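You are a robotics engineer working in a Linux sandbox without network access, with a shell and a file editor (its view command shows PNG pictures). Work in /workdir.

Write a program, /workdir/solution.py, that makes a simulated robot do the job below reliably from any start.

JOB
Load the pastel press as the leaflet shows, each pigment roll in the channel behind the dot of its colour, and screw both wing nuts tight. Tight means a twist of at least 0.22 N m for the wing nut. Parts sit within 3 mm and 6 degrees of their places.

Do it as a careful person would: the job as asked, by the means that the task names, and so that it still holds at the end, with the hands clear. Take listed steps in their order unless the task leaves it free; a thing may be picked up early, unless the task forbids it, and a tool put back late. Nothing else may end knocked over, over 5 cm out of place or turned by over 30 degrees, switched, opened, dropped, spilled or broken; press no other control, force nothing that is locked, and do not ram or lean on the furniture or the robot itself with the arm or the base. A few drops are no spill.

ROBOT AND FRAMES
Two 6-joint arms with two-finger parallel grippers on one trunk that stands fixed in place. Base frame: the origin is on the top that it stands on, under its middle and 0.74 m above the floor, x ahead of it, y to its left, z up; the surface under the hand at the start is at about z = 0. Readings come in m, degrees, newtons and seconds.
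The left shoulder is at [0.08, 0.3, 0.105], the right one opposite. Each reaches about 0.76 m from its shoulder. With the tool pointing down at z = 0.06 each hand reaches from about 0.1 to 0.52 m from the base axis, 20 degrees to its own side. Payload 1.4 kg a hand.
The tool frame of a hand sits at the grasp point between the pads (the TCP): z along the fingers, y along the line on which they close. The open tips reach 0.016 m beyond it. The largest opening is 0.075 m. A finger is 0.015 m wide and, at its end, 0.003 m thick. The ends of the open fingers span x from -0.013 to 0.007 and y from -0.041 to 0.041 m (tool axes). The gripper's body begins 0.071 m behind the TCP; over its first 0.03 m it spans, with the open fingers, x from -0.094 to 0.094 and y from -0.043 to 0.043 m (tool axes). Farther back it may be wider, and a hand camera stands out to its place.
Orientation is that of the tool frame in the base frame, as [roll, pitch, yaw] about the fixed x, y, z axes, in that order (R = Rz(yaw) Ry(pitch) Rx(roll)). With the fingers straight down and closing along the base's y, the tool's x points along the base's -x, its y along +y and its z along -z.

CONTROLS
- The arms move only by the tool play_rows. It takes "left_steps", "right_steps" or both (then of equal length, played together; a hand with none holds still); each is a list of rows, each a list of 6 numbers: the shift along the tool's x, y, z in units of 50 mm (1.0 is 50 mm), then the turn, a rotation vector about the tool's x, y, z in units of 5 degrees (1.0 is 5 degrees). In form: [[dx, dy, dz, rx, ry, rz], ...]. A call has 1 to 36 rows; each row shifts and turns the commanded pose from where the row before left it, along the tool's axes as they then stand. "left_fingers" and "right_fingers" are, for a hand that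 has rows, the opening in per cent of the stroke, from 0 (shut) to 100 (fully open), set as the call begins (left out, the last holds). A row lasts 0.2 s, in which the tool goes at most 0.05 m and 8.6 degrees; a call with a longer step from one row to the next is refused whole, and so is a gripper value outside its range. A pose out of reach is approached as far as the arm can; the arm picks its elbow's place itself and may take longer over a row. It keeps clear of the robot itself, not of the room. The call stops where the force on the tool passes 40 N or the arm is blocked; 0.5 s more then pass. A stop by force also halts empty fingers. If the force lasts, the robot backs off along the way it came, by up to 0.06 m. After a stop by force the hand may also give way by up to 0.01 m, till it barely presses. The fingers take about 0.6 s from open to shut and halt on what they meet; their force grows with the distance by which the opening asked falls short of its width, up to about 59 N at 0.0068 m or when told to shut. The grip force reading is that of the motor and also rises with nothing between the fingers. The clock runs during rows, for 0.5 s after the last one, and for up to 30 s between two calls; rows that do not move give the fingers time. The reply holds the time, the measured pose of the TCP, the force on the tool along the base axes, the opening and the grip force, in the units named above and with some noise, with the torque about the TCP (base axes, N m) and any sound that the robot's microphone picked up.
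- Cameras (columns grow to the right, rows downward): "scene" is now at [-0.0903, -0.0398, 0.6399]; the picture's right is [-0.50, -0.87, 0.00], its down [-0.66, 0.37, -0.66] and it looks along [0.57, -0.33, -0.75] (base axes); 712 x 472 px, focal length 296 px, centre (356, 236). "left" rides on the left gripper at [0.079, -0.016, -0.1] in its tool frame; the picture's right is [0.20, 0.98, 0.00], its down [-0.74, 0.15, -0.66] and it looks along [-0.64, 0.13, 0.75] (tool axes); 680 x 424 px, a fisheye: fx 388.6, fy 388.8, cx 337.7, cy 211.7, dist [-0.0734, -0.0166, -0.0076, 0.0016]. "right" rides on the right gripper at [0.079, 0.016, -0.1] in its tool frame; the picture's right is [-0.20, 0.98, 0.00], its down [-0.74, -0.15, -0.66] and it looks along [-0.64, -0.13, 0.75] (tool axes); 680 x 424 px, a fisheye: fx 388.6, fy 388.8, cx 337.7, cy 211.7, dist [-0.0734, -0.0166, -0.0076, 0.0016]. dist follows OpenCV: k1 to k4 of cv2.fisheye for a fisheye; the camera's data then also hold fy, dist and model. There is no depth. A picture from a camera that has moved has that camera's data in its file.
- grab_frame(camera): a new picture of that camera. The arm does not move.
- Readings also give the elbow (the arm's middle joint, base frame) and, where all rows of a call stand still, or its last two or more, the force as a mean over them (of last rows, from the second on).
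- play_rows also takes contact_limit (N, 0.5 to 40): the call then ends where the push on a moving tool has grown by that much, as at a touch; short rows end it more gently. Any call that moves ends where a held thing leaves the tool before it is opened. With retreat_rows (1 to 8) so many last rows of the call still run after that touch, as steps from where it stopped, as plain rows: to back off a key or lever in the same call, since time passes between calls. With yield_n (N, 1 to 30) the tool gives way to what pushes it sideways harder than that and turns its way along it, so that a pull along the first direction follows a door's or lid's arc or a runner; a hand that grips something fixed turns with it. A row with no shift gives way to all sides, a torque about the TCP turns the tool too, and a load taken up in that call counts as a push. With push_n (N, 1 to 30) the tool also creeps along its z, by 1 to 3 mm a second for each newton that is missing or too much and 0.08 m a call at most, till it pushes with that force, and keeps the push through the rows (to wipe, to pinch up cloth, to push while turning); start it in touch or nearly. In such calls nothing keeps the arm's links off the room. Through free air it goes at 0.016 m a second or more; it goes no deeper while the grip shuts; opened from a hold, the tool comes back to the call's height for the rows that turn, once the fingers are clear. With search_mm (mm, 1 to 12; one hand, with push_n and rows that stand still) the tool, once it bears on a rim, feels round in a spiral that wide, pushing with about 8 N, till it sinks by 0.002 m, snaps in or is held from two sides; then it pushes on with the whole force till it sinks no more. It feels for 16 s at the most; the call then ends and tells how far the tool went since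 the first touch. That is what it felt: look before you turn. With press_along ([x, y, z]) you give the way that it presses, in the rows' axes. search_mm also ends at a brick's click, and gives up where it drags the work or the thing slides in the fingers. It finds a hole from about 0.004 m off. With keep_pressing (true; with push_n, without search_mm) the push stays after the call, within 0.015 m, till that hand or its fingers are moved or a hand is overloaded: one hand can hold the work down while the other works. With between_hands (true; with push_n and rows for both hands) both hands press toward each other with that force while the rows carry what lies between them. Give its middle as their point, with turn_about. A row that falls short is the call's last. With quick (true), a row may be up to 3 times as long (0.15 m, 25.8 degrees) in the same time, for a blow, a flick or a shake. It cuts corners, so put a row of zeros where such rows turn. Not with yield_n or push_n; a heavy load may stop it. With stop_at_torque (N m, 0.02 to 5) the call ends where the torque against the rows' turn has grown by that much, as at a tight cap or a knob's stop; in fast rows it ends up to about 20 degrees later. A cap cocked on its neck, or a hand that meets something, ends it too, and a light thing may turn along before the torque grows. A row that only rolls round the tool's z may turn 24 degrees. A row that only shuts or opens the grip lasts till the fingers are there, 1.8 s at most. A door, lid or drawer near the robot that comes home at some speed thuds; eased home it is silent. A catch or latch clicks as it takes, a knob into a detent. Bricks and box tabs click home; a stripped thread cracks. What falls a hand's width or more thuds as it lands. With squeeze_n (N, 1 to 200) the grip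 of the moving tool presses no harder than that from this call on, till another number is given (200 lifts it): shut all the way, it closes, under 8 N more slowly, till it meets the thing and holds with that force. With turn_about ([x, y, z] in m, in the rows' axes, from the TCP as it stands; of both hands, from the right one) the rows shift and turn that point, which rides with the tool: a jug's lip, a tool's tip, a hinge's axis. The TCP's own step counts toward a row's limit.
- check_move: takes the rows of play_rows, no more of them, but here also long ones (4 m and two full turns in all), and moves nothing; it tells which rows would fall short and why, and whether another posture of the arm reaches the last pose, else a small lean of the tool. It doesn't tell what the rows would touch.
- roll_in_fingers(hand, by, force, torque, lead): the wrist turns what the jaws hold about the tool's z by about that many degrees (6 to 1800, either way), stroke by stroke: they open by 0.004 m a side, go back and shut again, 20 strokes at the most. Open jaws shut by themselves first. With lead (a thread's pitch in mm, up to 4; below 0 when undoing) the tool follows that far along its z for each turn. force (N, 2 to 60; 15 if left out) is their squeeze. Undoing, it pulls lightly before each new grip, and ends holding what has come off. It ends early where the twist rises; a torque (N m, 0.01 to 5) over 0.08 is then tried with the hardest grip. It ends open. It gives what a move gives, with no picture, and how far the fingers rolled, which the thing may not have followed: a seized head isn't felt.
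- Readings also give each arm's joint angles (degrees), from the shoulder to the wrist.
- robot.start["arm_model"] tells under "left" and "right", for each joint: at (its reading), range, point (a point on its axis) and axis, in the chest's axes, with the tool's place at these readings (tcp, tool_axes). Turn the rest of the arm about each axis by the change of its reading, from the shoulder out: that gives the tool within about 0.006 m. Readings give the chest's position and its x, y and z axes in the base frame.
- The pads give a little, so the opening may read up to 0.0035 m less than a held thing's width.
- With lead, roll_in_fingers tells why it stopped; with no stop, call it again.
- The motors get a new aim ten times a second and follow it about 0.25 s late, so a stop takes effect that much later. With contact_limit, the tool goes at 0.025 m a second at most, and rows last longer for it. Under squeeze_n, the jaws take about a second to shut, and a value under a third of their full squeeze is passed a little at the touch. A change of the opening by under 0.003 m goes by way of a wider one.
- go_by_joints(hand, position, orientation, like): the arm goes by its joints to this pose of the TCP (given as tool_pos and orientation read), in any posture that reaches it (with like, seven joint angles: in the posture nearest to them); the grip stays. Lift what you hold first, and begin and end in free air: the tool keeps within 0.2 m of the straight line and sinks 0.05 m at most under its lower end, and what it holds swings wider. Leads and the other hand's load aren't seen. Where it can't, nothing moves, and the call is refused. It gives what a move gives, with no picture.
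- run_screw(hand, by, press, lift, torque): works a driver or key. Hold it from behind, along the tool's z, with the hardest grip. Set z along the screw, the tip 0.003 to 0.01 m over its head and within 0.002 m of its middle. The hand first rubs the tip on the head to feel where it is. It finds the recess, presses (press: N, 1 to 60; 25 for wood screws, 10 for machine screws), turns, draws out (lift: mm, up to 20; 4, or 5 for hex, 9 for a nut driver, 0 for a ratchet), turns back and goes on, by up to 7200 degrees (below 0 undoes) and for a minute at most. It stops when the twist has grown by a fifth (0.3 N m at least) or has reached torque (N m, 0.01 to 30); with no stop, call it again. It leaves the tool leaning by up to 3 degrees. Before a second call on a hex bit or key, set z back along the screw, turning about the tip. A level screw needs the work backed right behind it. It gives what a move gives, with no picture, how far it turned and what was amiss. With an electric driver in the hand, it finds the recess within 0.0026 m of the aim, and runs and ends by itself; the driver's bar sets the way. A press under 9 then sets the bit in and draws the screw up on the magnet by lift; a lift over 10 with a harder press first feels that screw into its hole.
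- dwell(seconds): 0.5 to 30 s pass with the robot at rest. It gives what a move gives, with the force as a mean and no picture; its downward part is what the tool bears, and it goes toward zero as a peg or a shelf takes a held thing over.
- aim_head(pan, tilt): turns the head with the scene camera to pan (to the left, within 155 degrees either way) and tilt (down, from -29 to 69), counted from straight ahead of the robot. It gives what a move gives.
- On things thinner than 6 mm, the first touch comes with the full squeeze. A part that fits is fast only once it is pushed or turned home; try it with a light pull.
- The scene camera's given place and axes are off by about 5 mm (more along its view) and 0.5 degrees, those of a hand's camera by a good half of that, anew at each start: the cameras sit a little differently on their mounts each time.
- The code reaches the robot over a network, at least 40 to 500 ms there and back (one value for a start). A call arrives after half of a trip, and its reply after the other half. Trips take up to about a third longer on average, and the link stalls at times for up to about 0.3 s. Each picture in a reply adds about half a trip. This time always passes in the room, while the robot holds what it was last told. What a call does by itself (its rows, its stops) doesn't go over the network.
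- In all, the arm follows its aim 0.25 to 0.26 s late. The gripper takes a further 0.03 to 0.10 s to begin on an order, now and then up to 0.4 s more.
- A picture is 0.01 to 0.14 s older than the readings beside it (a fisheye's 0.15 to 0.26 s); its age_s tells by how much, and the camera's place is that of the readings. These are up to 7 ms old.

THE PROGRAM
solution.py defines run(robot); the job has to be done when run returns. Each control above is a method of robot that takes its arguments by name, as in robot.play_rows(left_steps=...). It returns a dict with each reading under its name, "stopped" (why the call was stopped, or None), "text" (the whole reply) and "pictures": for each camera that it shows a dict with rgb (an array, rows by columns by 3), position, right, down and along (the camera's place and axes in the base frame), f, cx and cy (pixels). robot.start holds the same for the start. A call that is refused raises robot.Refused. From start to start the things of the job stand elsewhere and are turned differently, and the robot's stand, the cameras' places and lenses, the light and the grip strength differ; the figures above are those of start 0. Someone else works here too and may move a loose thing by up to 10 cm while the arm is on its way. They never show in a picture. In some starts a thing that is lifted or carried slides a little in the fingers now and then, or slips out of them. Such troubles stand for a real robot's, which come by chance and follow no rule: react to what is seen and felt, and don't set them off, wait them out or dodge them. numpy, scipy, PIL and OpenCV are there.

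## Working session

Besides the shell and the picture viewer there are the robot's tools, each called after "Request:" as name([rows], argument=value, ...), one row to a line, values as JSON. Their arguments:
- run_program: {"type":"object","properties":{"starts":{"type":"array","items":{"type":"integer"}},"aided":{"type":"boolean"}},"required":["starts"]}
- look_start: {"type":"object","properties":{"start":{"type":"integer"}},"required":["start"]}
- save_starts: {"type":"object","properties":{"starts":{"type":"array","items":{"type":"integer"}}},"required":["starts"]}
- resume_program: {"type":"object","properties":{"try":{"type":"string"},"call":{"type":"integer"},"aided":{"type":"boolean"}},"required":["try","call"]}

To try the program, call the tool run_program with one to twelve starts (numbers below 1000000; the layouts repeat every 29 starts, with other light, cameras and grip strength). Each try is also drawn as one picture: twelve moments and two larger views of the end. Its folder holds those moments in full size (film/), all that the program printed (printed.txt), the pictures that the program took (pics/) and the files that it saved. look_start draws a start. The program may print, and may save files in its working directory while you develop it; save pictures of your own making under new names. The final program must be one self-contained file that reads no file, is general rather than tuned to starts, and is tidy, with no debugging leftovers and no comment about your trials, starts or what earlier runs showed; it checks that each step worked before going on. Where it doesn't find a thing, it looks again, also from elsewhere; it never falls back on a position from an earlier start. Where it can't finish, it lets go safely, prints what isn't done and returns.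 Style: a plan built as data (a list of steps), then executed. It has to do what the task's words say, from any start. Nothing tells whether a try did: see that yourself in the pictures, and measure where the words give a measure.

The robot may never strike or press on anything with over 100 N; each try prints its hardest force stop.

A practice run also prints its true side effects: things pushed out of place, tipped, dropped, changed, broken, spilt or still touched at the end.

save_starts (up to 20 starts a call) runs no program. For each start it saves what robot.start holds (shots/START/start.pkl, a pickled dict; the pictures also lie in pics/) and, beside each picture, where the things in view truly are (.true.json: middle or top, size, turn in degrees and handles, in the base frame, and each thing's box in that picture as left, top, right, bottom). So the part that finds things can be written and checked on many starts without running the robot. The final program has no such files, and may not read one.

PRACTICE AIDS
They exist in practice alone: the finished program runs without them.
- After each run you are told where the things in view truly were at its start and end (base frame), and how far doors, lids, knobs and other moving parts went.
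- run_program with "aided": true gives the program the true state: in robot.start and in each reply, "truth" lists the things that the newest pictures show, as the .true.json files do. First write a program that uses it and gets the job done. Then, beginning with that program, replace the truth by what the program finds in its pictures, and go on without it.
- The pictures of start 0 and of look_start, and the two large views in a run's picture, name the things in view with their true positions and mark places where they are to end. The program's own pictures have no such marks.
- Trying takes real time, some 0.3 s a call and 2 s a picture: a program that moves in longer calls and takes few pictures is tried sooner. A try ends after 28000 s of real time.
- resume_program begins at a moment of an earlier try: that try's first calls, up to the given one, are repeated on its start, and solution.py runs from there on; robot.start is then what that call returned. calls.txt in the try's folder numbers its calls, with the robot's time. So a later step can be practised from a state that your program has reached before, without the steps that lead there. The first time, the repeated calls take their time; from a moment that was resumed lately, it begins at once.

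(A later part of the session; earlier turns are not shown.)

View /workdir/v/sc0.png

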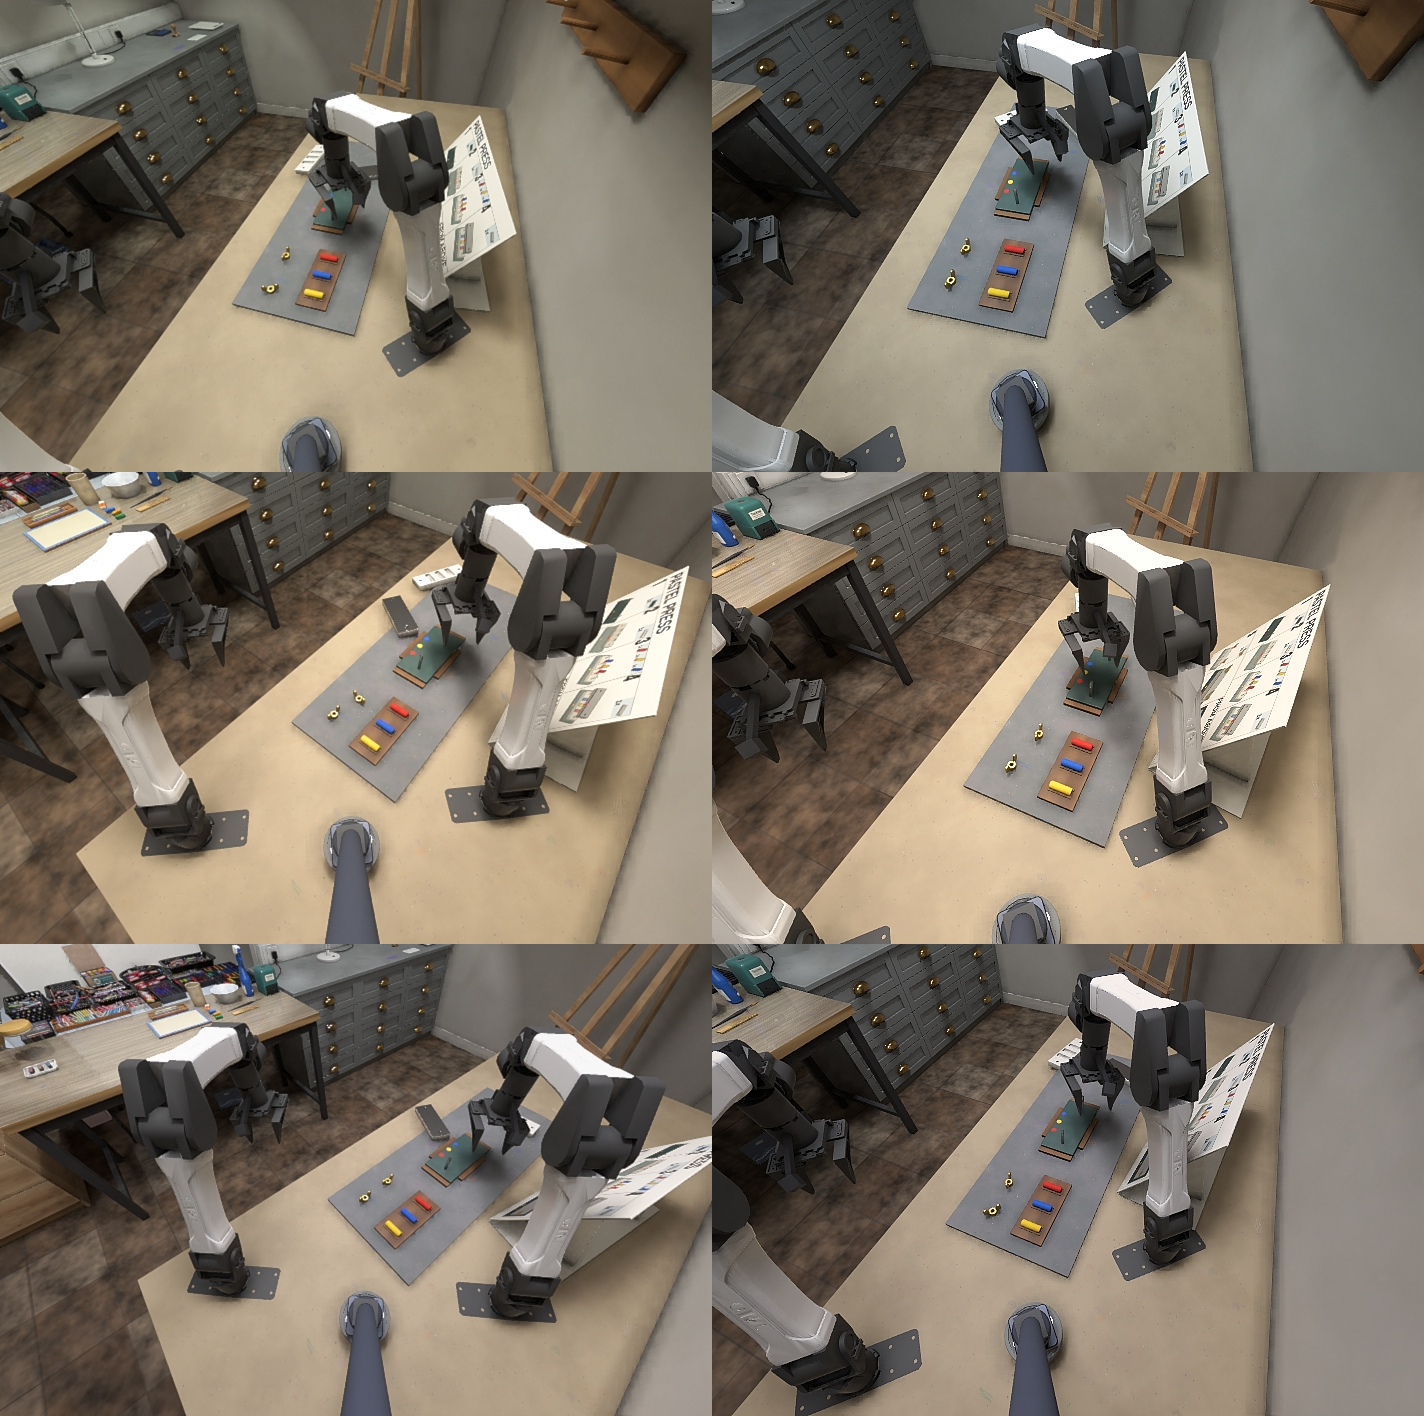

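View /workdir/v/sc6.png

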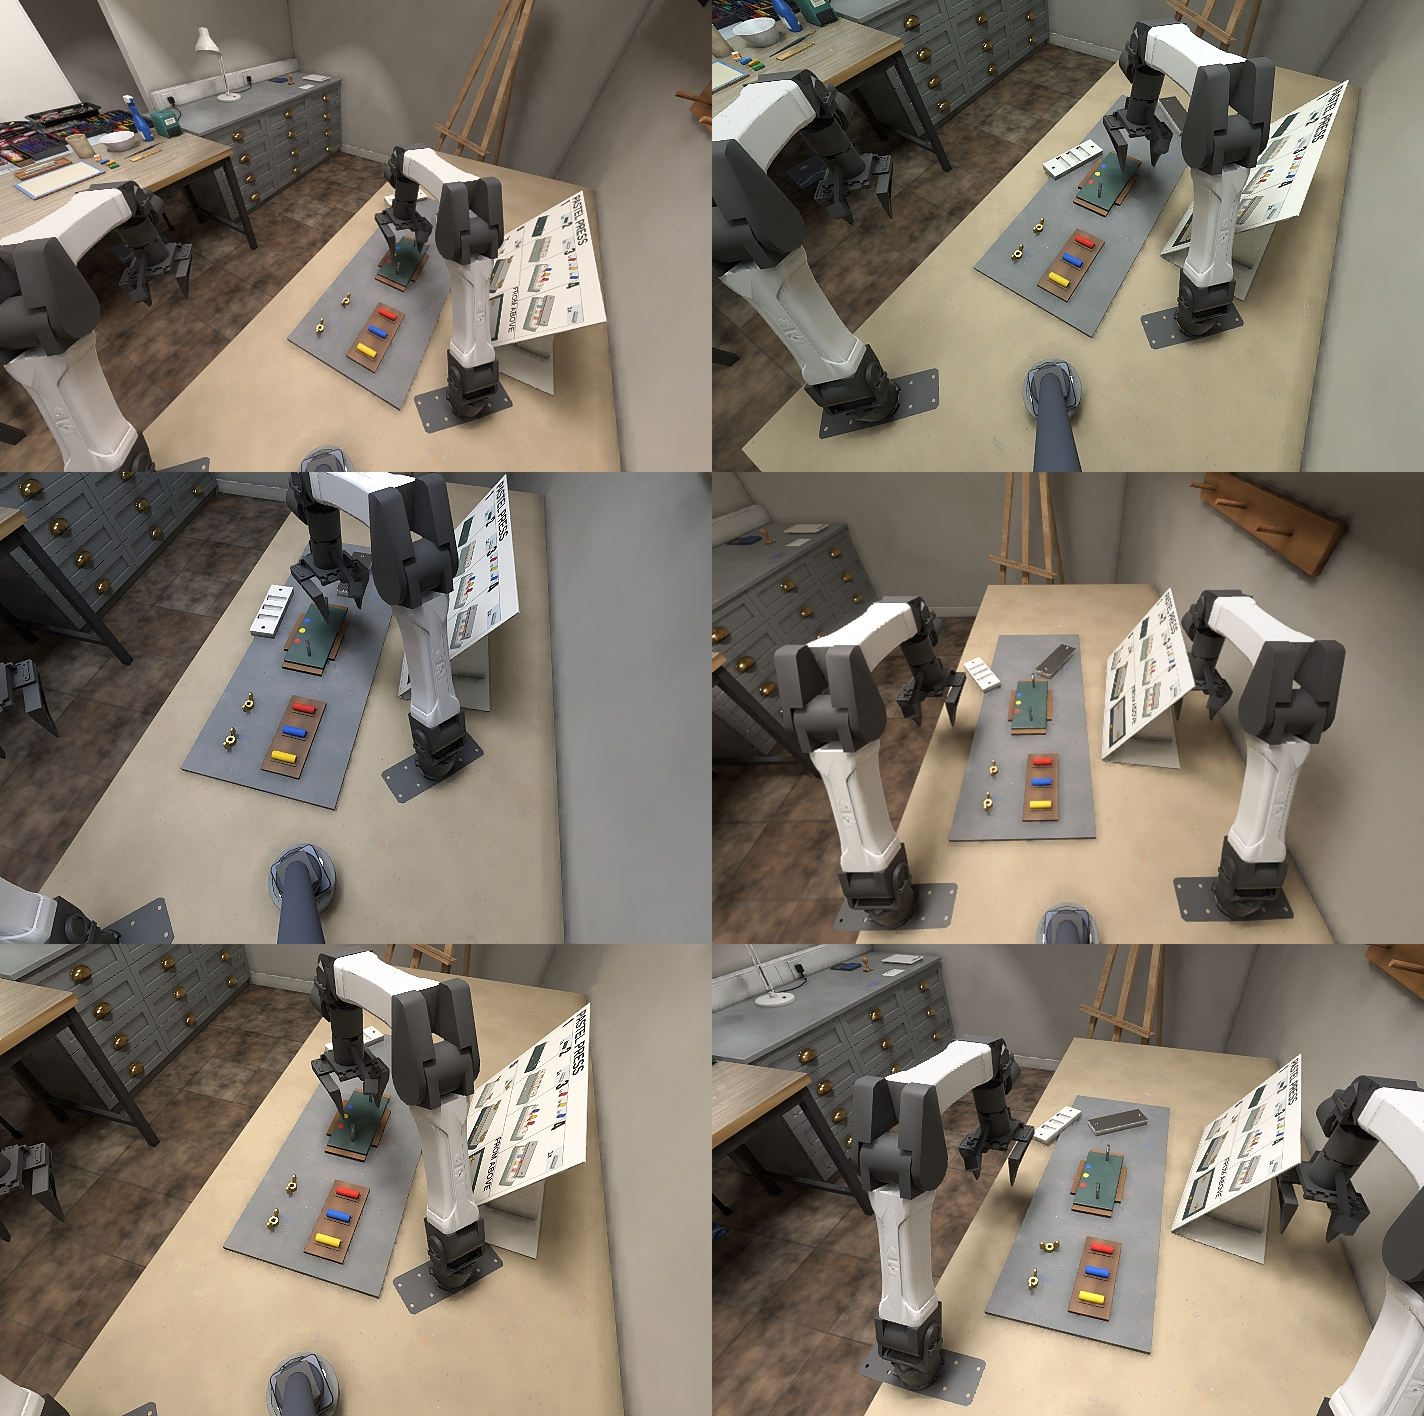

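View /workdir/v/sc18.png

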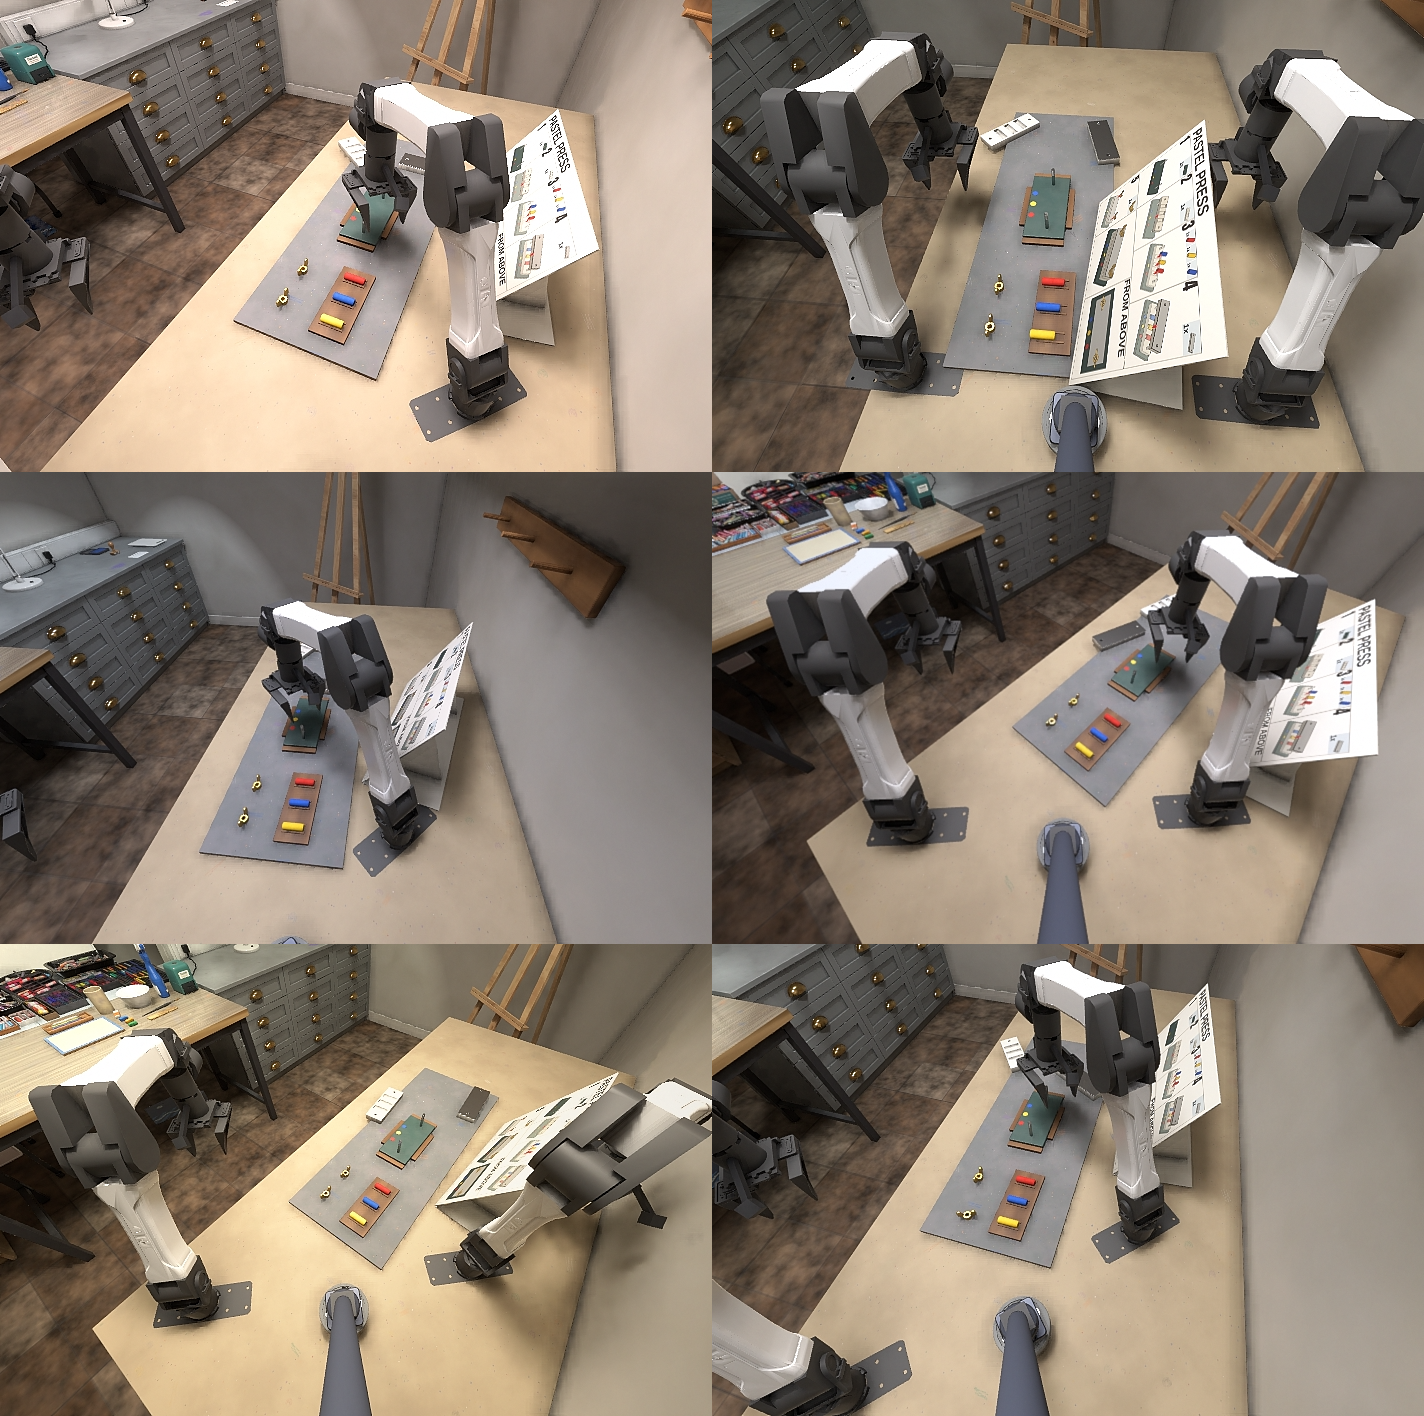

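View /workdir/v/sc12.png

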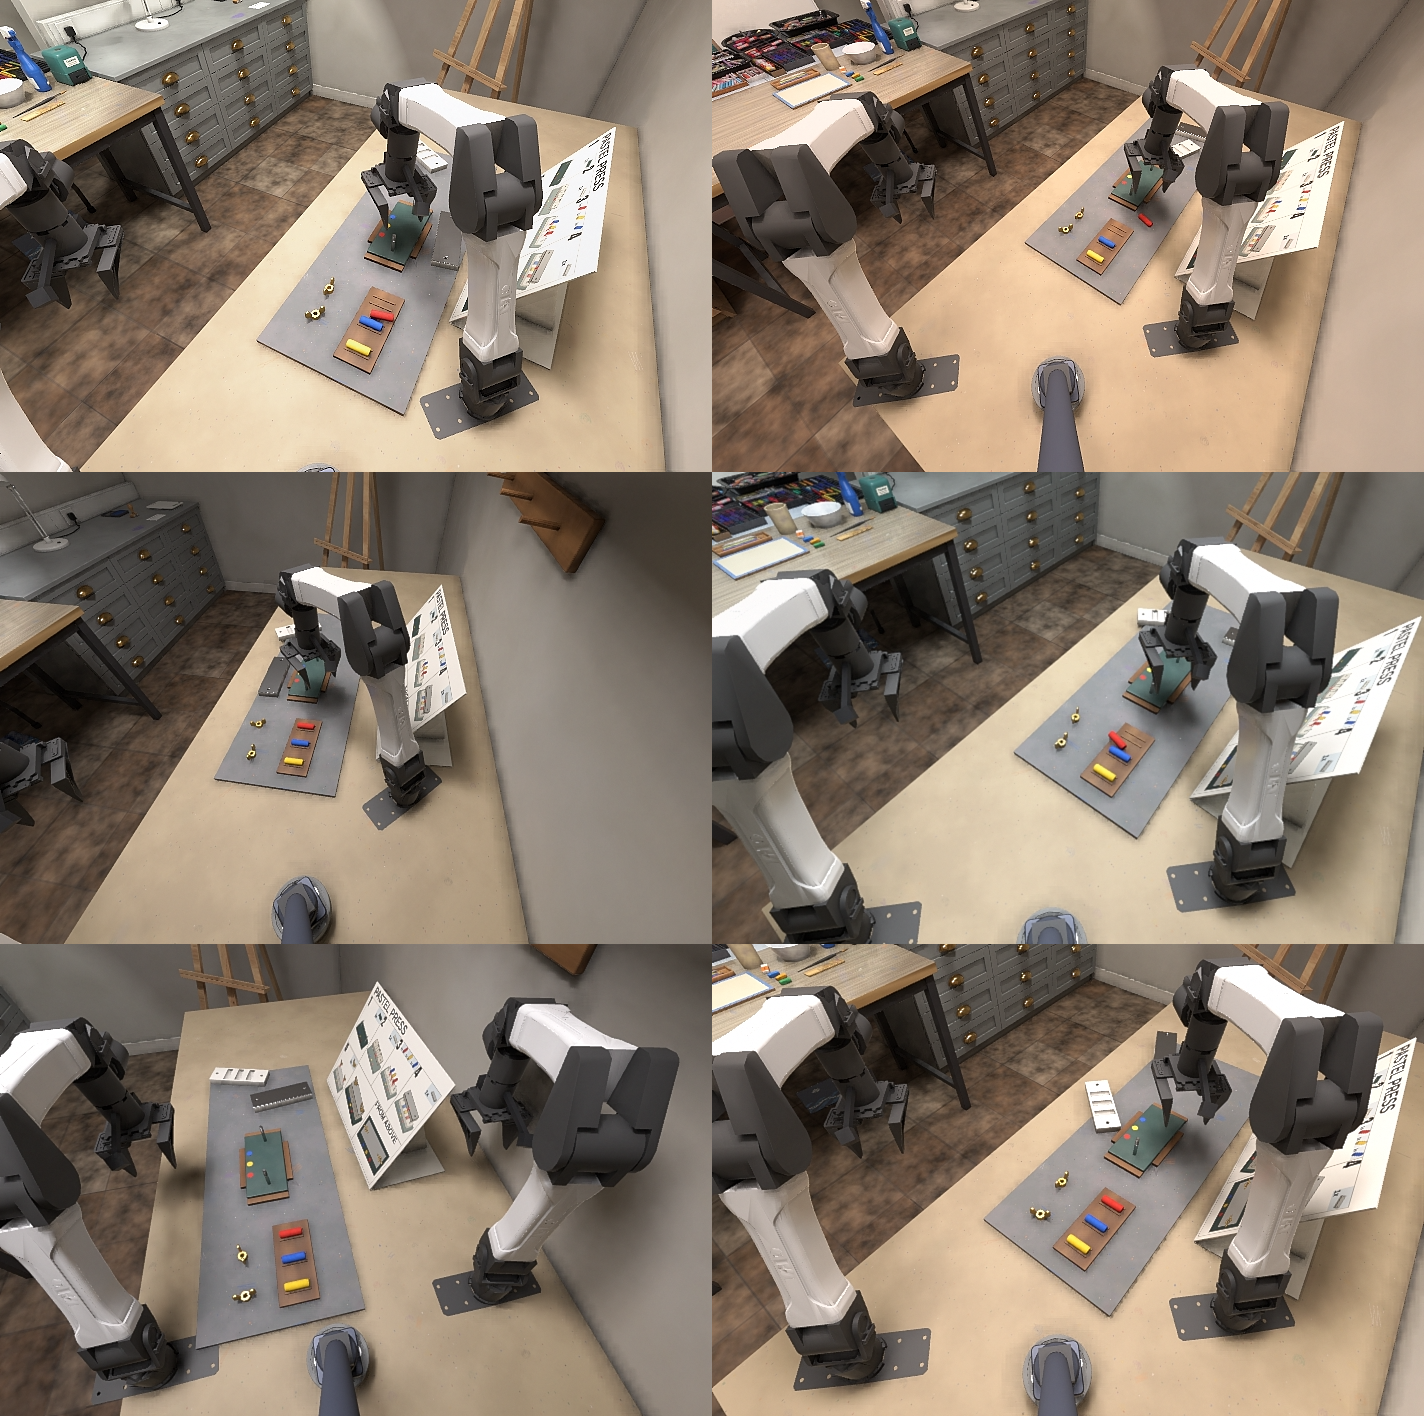

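```bash
cd /workdir; cat > dev/a.py <<'E'
import json,pickle,numpy as np,cv2
for s in range(29):
    d=pickle.load(open(f'shots/{s}/start.pkl','rb'))
    P=d['pictures']
    print(s,d['left_tool_pos'],d['left_orientation'],d['right_tool_pos'],d['right_orientation'],d['right_joint angles'],P['right']['f'],P['right']['cx'],P['right']['cy'],P['right']['dist'],P['right']['rgb'].shape)
d=pickle.load(open(f'shots/19/start.pkl','rb'))
im=d['pictures']['scene']['rgb'][100:420,330:540]
cv2.imwrite('v/a.png',cv2.resize(np.rot90(im,1).copy(),None,fx=4,fy=4,interpolation=cv2.INTER_CUBIC)[...,::-1])
E
python3 dev/a.py
```

```text
0 [0.3977, 0.2943, 0.1181] [-179.3, -0.5, -179.9] [0.3967, -0.2945, 0.1234] [179.1, -1.5, -179.8] [0.4, 25.9, 0.0, 73.3, 82.3, 89.1, 0.2] 388.6 337.7 211.7 [-0.0734 -0.0166 -0.0076  0.0016] (424, 680, 3)
1 [0.3984, 0.2958, 0.1198] [-179.7, -0.4, -179.8] [0.3946, -0.2948, 0.1256] [179.4, -1.9, 179.6] [0.4, 25.9, 0.0, 73.0, 83.1, 89.4, 0.8] 388.6 337.7 211.7 [-0.0734 -0.0166 -0.0076  0.0016] (424, 680, 3)
2 [0.3984, 0.2942, 0.1153] [-179.3, -0.4, -180.0] [0.3987, -0.2948, 0.1205] [179.4, -1.1, 179.8] [0.5, 26.0, 0.0, 73.8, 81.3, 89.4, 0.7] 388.6 337.7 211.7 [-0.0734 -0.0166 -0.0076  0.0016] (424, 680, 3)
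3 [0.3987, 0.2948, 0.1178] [-179.3, -0.3, -179.9] [0.3983, -0.296, 0.1211] [179.2, -1.1, -178.9] [0.4, 25.9, 0.0, 73.8, 81.4, 89.2, -0.7] 388.6 337.7 211.7 [-0.0734 -0.0166 -0.0076  0.0016] (424, 680, 3)
4 [0.3979, 0.2948, 0.1159] [-179.3, -0.5, -179.9] [0.3995, -0.2957, 0.1207] [179.6, -1.0, 179.9] [0.5, 26.1, 0.0, 73.6, 81.4, 89.6, 0.5] 388.6 337.7 211.7 [-0.0734 -0.0166 -0.0076  0.0016] (424, 680, 3)
5 [0.3972, 0.2944, 0.1177] [-179.3, -0.6, -179.8] [0.3987, -0.2956, 0.122] [179.4, -0.9, -178.9] [0.5, 25.8, 0.0, 73.7, 81.4, 89.4, -0.5] 388.6 337.7 211.7 [-0.0734 -0.0166 -0.0076  0.0016] (424, 680, 3)
6 [0.3982, 0.2949, 0.1105] [-179.4, -0.4, -179.8] [0.3987, -0.2951, 0.1218] [179.5, -0.8, 179.7] [0.5, 25.7, 0.0, 73.9, 81.2, 89.5, 0.7] 388.6 337.7 211.7 [-0.0734 -0.0166 -0.0076  0.0016] (424, 680, 3)
7 [0.3985, 0.2947, 0.1156] [-179.5, -0.4, -179.9] [0.3986, -0.2964, 0.1203] [-179.9, -1.1, 179.8] [0.5, 26.0, 0.0, 73.8, 81.3, 90.1, 0.8] 388.6 337.7 211.7 [-0.0734 -0.0166 -0.0076  0.0016] (424, 680, 3)
8 [0.3942, 0.2948, 0.1156] [-179.3, -1.3, -179.8] [0.3993, -0.2947, 0.1205] [179.4, -1.1, 179.8] [0.5, 26.1, 0.0, 73.6, 81.3, 89.4, 0.7] 388.6 337.7 211.7 [-0.0734 -0.0166 -0.0076  0.0016] (424, 680, 3)
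9 [0.399, 0.2945, 0.1172] [-179.3, -0.2, -179.8] [0.3989, -0.301, 0.1256] [-179.6, -0.1, -179.7] [0.0, 25.0, 0.0, 73.8, 81.2, 90.4, -0.3] 388.6 337.7 211.7 [-0.0734 -0.0166 -0.0076  0.0016] (424, 680, 3)
10 [0.3981, 0.2947, 0.1156] [-179.5, -0.4, -179.8] [0.3995, -0.2957, 0.1205] [179.4, -0.9, -179.8] [0.4, 25.9, 0.0, 73.8, 81.1, 89.4, 0.2] 388.6 337.7 211.7 [-0.0734 -0.0166 -0.0076  0.0016] (424, 680, 3)
11 [0.3978, 0.2941, 0.1255] [-179.3, -0.6, -179.9] [0.3998, -0.3007, 0.1283] [179.8, 0.5, 179.9] [-0.2, 24.8, 0.0, 73.4, 81.3, 89.8, -0.2] 388.6 337.7 211.7 [-0.0734 -0.0166 -0.0076  0.0016] (424, 680, 3)
12 [0.3979, 0.2948, 0.1185] [-179.4, -0.4, -179.8] [0.396, -0.2943, 0.1238] [179.4, -1.8, 179.9] [0.5, 26.0, 0.0, 73.2, 82.6, 89.3, 0.6] 388.6 337.7 211.7 [-0.0734 -0.0166 -0.0076  0.0016] (424, 680, 3)
13 [0.3986, 0.2943, 0.1164] [-179.3, -0.3, -179.8] [0.3979, -0.2948, 0.1211] [179.4, -1.3, 179.9] [0.5, 26.0, 0.0, 73.6, 81.6, 89.4, 0.6] 388.6 337.7 211.7 [-0.0734 -0.0166 -0.0076  0.0016] (424, 680, 3)
14 [0.3969, 0.2942, 0.1177] [-179.3, -0.8, 180.0] [0.3955, -0.295, 0.1233] [179.3, -1.4, 179.8] [0.4, 25.6, 0.0, 73.8, 82.1, 89.3, 0.6] 388.6 337.7 211.7 [-0.0734 -0.0166 -0.0076  0.0016] (424, 680, 3)
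15 [0.3918, 0.2947, 0.1188] [-179.5, -2.0, -179.8] [0.3989, -0.295, 0.1217] [179.5, -1.0, 179.9] [0.5, 25.9, 0.0, 73.6, 81.5, 89.5, 0.6] 388.6 337.7 211.7 [-0.0734 -0.0166 -0.0076  0.0016] (424, 680, 3)
16 [0.3985, 0.2947, 0.1257] [-179.3, -0.4, -179.8] [0.2929, -0.3774, 0.1304] [179.8, 0.6, -180.0] [-15.8, 2.8, 0.0, 100.4, 76.2, 89.7, -15.8] 388.6 337.7 211.7 [-0.0734 -0.0166 -0.0076  0.0016] (424, 680, 3)
17 [0.3991, 0.2943, 0.1151] [-179.3, -0.2, -179.9] [0.3932, -0.2956, 0.13] [179.2, -1.5, -178.9] [0.5, 25.3, 0.0, 72.8, 83.5, 89.2, -0.7] 388.6 337.7 211.7 [-0.0734 -0.0166 -0.0076  0.0016] (424, 680, 3)
18 [0.3981, 0.2945, 0.1157] [-179.4, -0.4, -179.9] [0.3992, -0.2945, 0.1205] [179.4, -1.1, -180.0] [0.5, 26.0, 0.0, 73.7, 81.4, 89.4, 0.5] 388.6 337.7 211.7 [-0.0734 -0.0166 -0.0076  0.0016] (424, 680, 3)
19 [0.3981, 0.2948, 0.1287] [-179.4, -0.4, 180.0] [0.3986, -0.2947, 0.1255] [179.4, -0.3, 179.7] [0.5, 25.2, 0.0, 73.6, 81.4, 89.4, 0.7] 388.6 337.7 211.7 [-0.0734 -0.0166 -0.0076  0.0016] (424, 680, 3)
20 [0.3985, 0.2949, 0.1158] [-179.4, -0.3, -179.8] [0.3981, -0.2952, 0.1211] [179.4, -1.3, 179.9] [0.5, 26.1, 0.0, 73.6, 81.7, 89.4, 0.6] 388.6 337.7 211.7 [-0.0734 -0.0166 -0.0076  0.0016] (424, 680, 3)
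21 [0.4, 0.2945, 0.1138] [-179.3, 0.0, -179.9] [0.3982, -0.2944, 0.1208] [179.4, -1.2, 180.0] [0.6, 26.0, 0.0, 73.6, 81.5, 89.4, 0.5] 388.6 337.7 211.7 [-0.0734 -0.0166 -0.0076  0.0016] (424, 680, 3)
22 [0.3999, 0.2949, 0.1178] [-179.5, -0.1, -179.9] [0.1246, -0.5475, 0.1228] [-178.7, 0.2, 180.0] [-66.1, -1.6, 0.0, 106.6, 73.7, 90.4, -66.1] 388.6 337.7 211.7 [-0.0734 -0.0166 -0.0076  0.0016] (424, 680, 3)
23 [0.3964, 0.2943, 0.1151] [-179.3, -0.9, -179.9] [0.3985, -0.2951, 0.1208] [179.5, -1.2, 179.9] [0.5, 26.1, 0.0, 73.6, 81.5, 89.5, 0.6] 388.6 337.7 211.7 [-0.0734 -0.0166 -0.0076  0.0016] (424, 680, 3)
24 [0.3986, 0.2947, 0.1245] [-179.4, -0.3, 180.0] [0.2934, -0.376, 0.1281] [179.9, 0.2, 179.1] [-15.5, 3.3, 0.0, 100.5, 76.1, 89.8, -14.6] 388.6 337.7 211.7 [-0.0734 -0.0166 -0.0076  0.0016] (424, 680, 3)
25 [0.3939, 0.2951, 0.1185] [-179.5, -1.4, -179.8] [0.3981, -0.3023, 0.1226] [-179.6, -0.9, -179.9] [-0.1, 25.7, 0.0, 73.7, 81.6, 90.4, -0.2] 388.6 337.7 211.7 [-0.0734 -0.0166 -0.0076  0.0016] (424, 680, 3)
26 [0.392, 0.2956, 0.1226] [-179.7, -1.8, -179.9] [0.3967, -0.2945, 0.1259] [179.3, -0.7, 179.8] [0.5, 25.2, 0.0, 73.6, 81.8, 89.3, 0.7] 388.6 337.7 211.7 [-0.0734 -0.0166 -0.0076  0.0016] (424, 680, 3)
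27 [0.3989, 0.2946, 0.1094] [-179.3, -0.2, -179.9] [0.4004, -0.2941, 0.1216] [179.2, -0.4, 179.9] [0.5, 25.7, 0.0, 73.9, 80.8, 89.2, 0.6] 388.6 337.7 211.7 [-0.0734 -0.0166 -0.0076  0.0016] (424, 680, 3)
28 [0.3973, 0.2951, 0.1257] [-179.5, -0.6, -179.9] [0.3959, -0.3019, 0.1334] [-179.5, -0.8, -179.9] [-0.1, 25.3, 0.0, 71.9, 83.7, 90.5, -0.2] 388.6 337.7 211.7 [-0.0734 -0.0166 -0.0076  0.0016] (424, 680, 3)
```

View /workdir/v/a.png

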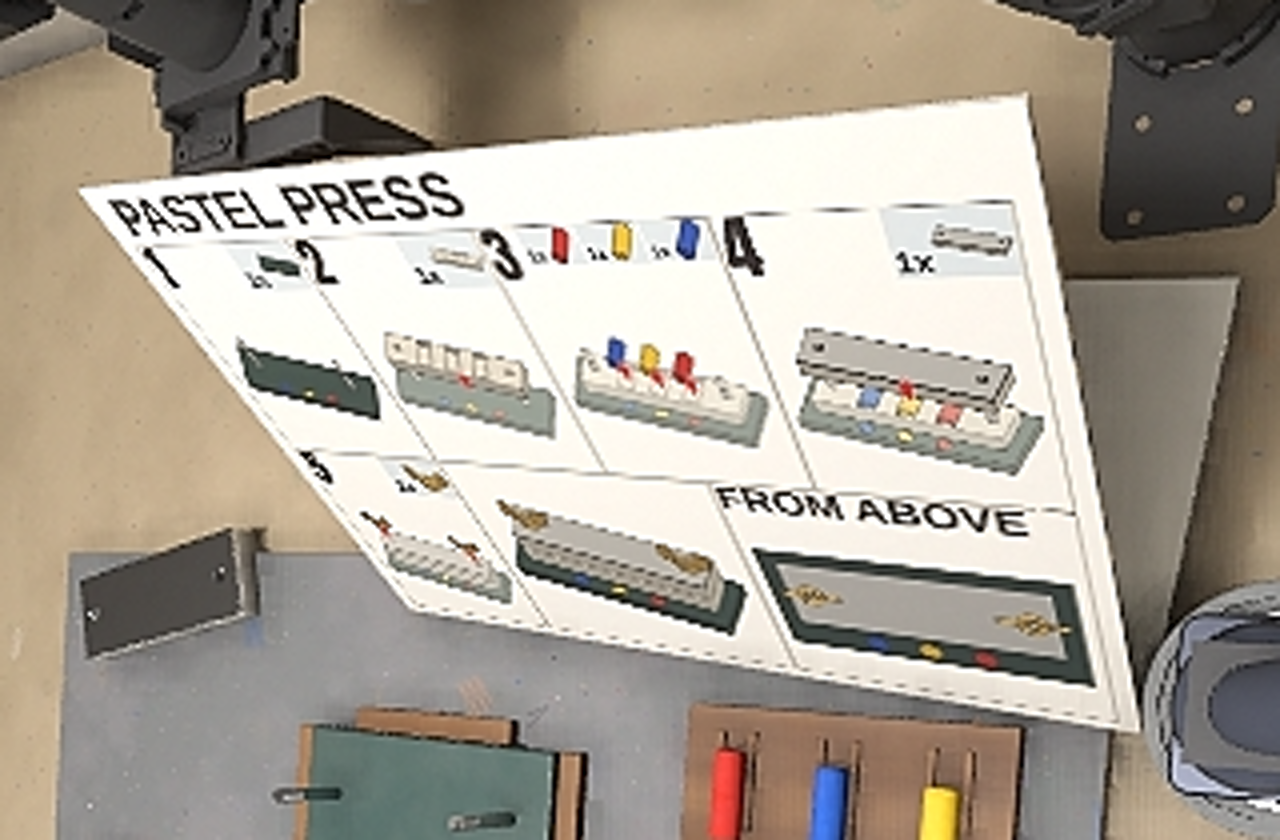

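```bash
cd /workdir; cat > solution.py <<'E'
import os, sys, time, pickle
import numpy as np
def run(robot):
    print(os.getcwd(), sys.version, os.path.exists('/workdir/dev'), os.cpu_count())
    print([a for a in dir(robot) if not a.startswith('_')])
    print(robot.start.get('truth'))
    t=time.time()
    r=robot.play_rows(right_steps=[[0,0,-0.3,0,0,0]])
    print(time.time()-t, r.keys(), r['pictures'].keys()); print(r['text'])
    t=time.time()
    r=robot.grab_frame(camera='right')
    print(time.time()-t, r.keys(), r['pictures'].keys()); print(r['text']); print(r.get('truth'))
    t=time.time()
    r=robot.check_move(right_steps=[[-6,0,0,0,0,0]])
    print(time.time()-t, r.keys()); print(r['text'])
    t=time.time()
    r=robot.go_by_joints(hand='right',position=[0.42,-0.12,0.12],orientation=[180,0,180])
    print(time.time()-t, r.keys()); print(r['text'])
    r=robot.grab_frame(camera='right')
    r=robot.grab_frame(camera='scene')
    r=robot.dwell(seconds=1); print(r['text'])
    r=robot.aim_head(pan=-20,tilt=45); print(r['text'], r['pictures'].keys())
    r=robot.play_rows(right_steps=[[0,0,0,0,0,0]]*3,right_fingers=0); print(r['text'])
    r=robot.grab_frame(camera='right')
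    t=time.time(); a=np.random.rand(1000,1000); 
    for i in range(10): a@a
    print('mm',time.time()-t)
E
```

```text
(no output)
```

Request:
run_program(starts=[7], aided=true)

```text
start 7: the program crashed; ended at 3 s after 4 calls; force stops 0; side effects: none; picture: runs/004_start7/film.png
truly, at the start (base frame, m): lower mould middle [0.554, -0.181, 0.019], turned -67.0 degrees; steel-backed upper mould middle [0.66, -0.54, 0.02], turned 180.0 degrees; blue pigment roll middle [0.242, -0.098, 0.026], turned 135.0 degrees; yellow pigment roll middle [0.203, -0.059, 0.026], turned 135.0 degrees; red pigment roll middle [0.281, -0.136, 0.026], turned 135.0 degrees; wing nut middle [0.351, -0.045, 0.023], turned 135.0 degrees; wing nut middle [0.291, 0.016, 0.023], turned 135.0 degrees; press bed middle [0.455, -0.252, 0.042], turned 135.0 degrees; press work board middle [0.45, -0.257, 0.011], turned 135.0 degrees; leaflet middle [0.282, -0.518, 0.133], turned 131.0 degrees
truly, at the end (base frame, m): lower mould middle [0.554, -0.181, 0.019], turned -67.0 degrees; steel-backed upper mould middle [0.66, -0.54, 0.02], turned 180.0 degrees; blue pigment roll middle [0.242, -0.098, 0.026], turned 135.0 degrees; yellow pigment roll middle [0.203, -0.059, 0.026], turned 135.0 degrees; red pigment roll middle [0.281, -0.136, 0.026], turned 135.0 degrees; wing nut middle [0.351, -0.045, 0.023], turned 135.0 degrees; wing nut middle [0.291, 0.016, 0.023], turned 135.0 degrees; press bed middle [0.455, -0.252, 0.042], turned 135.0 degrees; press work board middle [0.45, -0.257, 0.011], turned 135.0 degrees; leaflet middle [0.282, -0.518, 0.133], turned 131.0 degrees
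 [0.0, 0.0, 1.0]]
head pan, tilt: [-14.1, 56.9]
2.288541078567505 dict_keys(['stopped', 'text', 'taken', 'truth', 'pictures']) dict_keys(['right'])
taken
[{'name': 'lower mould', 'centre': [0.554, -0.181, 0.019], 'size': [0.166, 0.058, 0.018], 'yaw': -67.0, 'tilt': 0, 'foot_top_z': [0.01, 0.028]}, {'name': 'steel-backed upper mould', 'centre': [0.66, -0.54, 0.02], 'size': [0.166, 0.058, 0.02], 'yaw': 180.0, 'tilt': 0, 'foot_top_z': [0.01, 0.03]}, {'name': 'blue pigment roll', 'centre': [0.242, -0.098, 0.026], 'size': [0.016, 0.045, 0.016], 'yaw': 135.0, 'tilt': 0, 'foot_top_z': [0.018, 0.034]}, {'name': 'yellow pigment roll', 'centre': [0.203, -0.059, 0.026], 'size': [0.016, 0.045, 0.016], 'yaw': 135.0, 'tilt': 0, 'foot_top_z': [0.018, 0.034]}, {'name': 'red pigment roll', 'centre': [0.281, -0.136, 0.026], 'size': [0.016, 0.045, 0.016], 'yaw': 135.0, 'tilt': 0, 'foot_top_z': [0.018, 0.034]}, {'name': 'wing nut', 'centre': [0.351, -0.045, 0.023], 'size': [0.041, 0.018, 0.025], 'yaw': 135.0, 'tilt': 0, 'foot_top_z': [0.01, 0.035]}, {'name': 'wing nut', 'centre': [0.291, 0.016, 0.023], 'size': [0.041, 0.018, 0.025], 'yaw': 135.0, 'tilt': 0, 'foot_top_z': [0.01, 0.035]}, {'name': 'press bed', 'centre': [0.455, -0.252, 0.042], 'size': [0.19, 0.092, 0.064], 'yaw': 135.0, 'tilt': 0, 'foot_top_z': [0.01, 0.074]}, {'name': 'press work board', 'centre': [0.45, -0.257, 0.011], 'size': [0.76, 0.3, 0.021], 'yaw': 135.0, 'tilt': 0, 'foot_top_z': [0.0, 0.021]}, {'name': 'leaflet', 'centre': [0.282, -0.518, 0.133], 'size': [0.42, 0.193, 0.265], 'yaw': 131.0, 'tilt': 0, 'foot_top_z': [0.0, 0.265]}]
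0.7122633457183838 dict_keys(['stopped', 'text', 'right hand would fall short', 'truth', 'pictures'])
right hand would fall short: row 1 (row 1: joint 4 at its end (1 is at the shoulder); short by 0.277 m and 0.0 degrees; no clear posture reaches the last pose from here)
Traceback (most recent call last):
  File "solution.py", line 17, in run
    r=robot.go_by_joints(hand='right',position=[0.42,-0.12,0.12],orientation=[180,0,180])
Refused: it found no way there; nothing moved
```

```bash
cd /workdir; ls -R runs/004_start7; cut -c1-400 runs/004_start7/printed.txt | head -60; cat runs/004_start7/calls.txt
```

```text
runs/004_start7:
calls.txt
film
film.png
pics
printed.txt
solution.py

runs/004_start7/film:
00_0s.png
01_0s.png
02_0s.png
03_0s.png
04_0s.png
05_0s.png
06_3s.png
07_3s.png
08_3s.png
09_3s.png
10_3s.png
11_3s.png

runs/004_start7/pics:
000_left.json
000_left.png
000_right.json
000_right.png
000_scene.json
000_scene.png
002_right.json
002_right.png
/workdir/runs/004_start7 3.13.15 (main, Aug  5 2026, 12:25:43) [GCC 15.3.0] True 2
['Refused', 'start']
[{'name': 'lower mould', 'centre': [0.554, -0.181, 0.019], 'size': [0.166, 0.058, 0.018], 'yaw': -67.0, 'tilt': 0, 'foot_top_z': [0.01, 0.028]}, {'name': 'steel-backed upper mould', 'centre': [0.66, -0.54, 0.02], 'size': [0.166, 0.058, 0.02], 'yaw': 180.0, 'tilt': 0, 'foot_top_z': [0.01, 0.03]}, {'name': 'blue pigment roll', 'centre': [0.242, -0.098, 0.026], 'size': [0.016, 0.045, 0.016], 'yaw': 1
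1.091935157775879 dict_keys(['stopped', 'text', 'time_s', 'left_tool_pos', 'left_orientation', 'left_force', 'left_ft_torque', 'left_opening', 'left_gripper_force', 'left_joint angles', 'left_elbow', 'right_tool_pos', 'right_orientation', 'right_force', 'right_ft_torque', 'right_opening', 'right_gripper_force', 'right_joint angles', 'right_elbow', "right joints allow a turn about the tool's z of",
time_s: 1.1
left_tool_pos: [0.3985, 0.2944, 0.1156]
left_orientation: [-179.5, -0.3, -179.9]
left_force: [-0.5, -0.1, 0.1]
left_ft_torque: [0.05, 0.01, 0.02]
left_opening: 0.0752
left_gripper_force: 0.0
left_joint angles: [0.6, 25.1, 0.0, 76.0, 79.2, 89.5, 0.7]
left_elbow: [0.1901, 0.2986, 0.3433]
right_tool_pos: [0.3986, -0.2954, 0.1352]
right_orientation: [-179.9, -0.8, 179.9]
right_force: [-2.8, 0.2, -1.4]
right_ft_torque: [0.02, -0.04, 0.04]
right_opening: 0.0749
right_gripper_force: 0.1
right_joint angles: [0.7, 26.0, 0.0, 70.4, 84.4, 90.1, 0.8]
right_elbow: [0.1983, -0.2975, 0.3398]
right joints allow a turn about the tool's z of: [120.0, -120.0]
chest position: [0.0001, -0.0, 0.1048]
chest axes: [[1.0, 0.0, 0.0], [0.0, 1.0, 0.0], [0.0, 0.0, 1.0]]
head pan, tilt: [-14.1, 56.9]
2.288541078567505 dict_keys(['stopped', 'text', 'taken', 'truth', 'pictures']) dict_keys(['right'])
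taken
[{'name': 'lower mould', 'centre': [0.554, -0.181, 0.019], 'size': [0.166, 0.058, 0.018], 'yaw': -67.0, 'tilt': 0, 'foot_top_z': [0.01, 0.028]}, {'name': 'steel-backed upper mould', 'centre': [0.66, -0.54, 0.02], 'size': [0.166, 0.058, 0.02], 'yaw': 180.0, 'tilt': 0, 'foot_top_z': [0.01, 0.03]}, {'name': 'blue pigment roll', 'centre': [0.242, -0.098, 0.026], 'size': [0.016, 0.045, 0.016], 'yaw': 1
0.7122633457183838 dict_keys(['stopped', 'text', 'right hand would fall short', 'truth', 'pictures'])
right hand would fall short: row 1 (row 1: joint 4 at its end (1 is at the shoulder); short by 0.277 m and 0.0 degrees; no clear posture reaches the last pose from here)
Traceback (most recent call last):
  File "solution.py", line 17, in run
    r=robot.go_by_joints(hand='right',position=[0.42,-0.12,0.12],orientation=[180,0,180])
Refused: it found no way there; nothing moved
1 1.1 s play_rows
2 1.5 s grab_frame
3 2.2 s check_move
```

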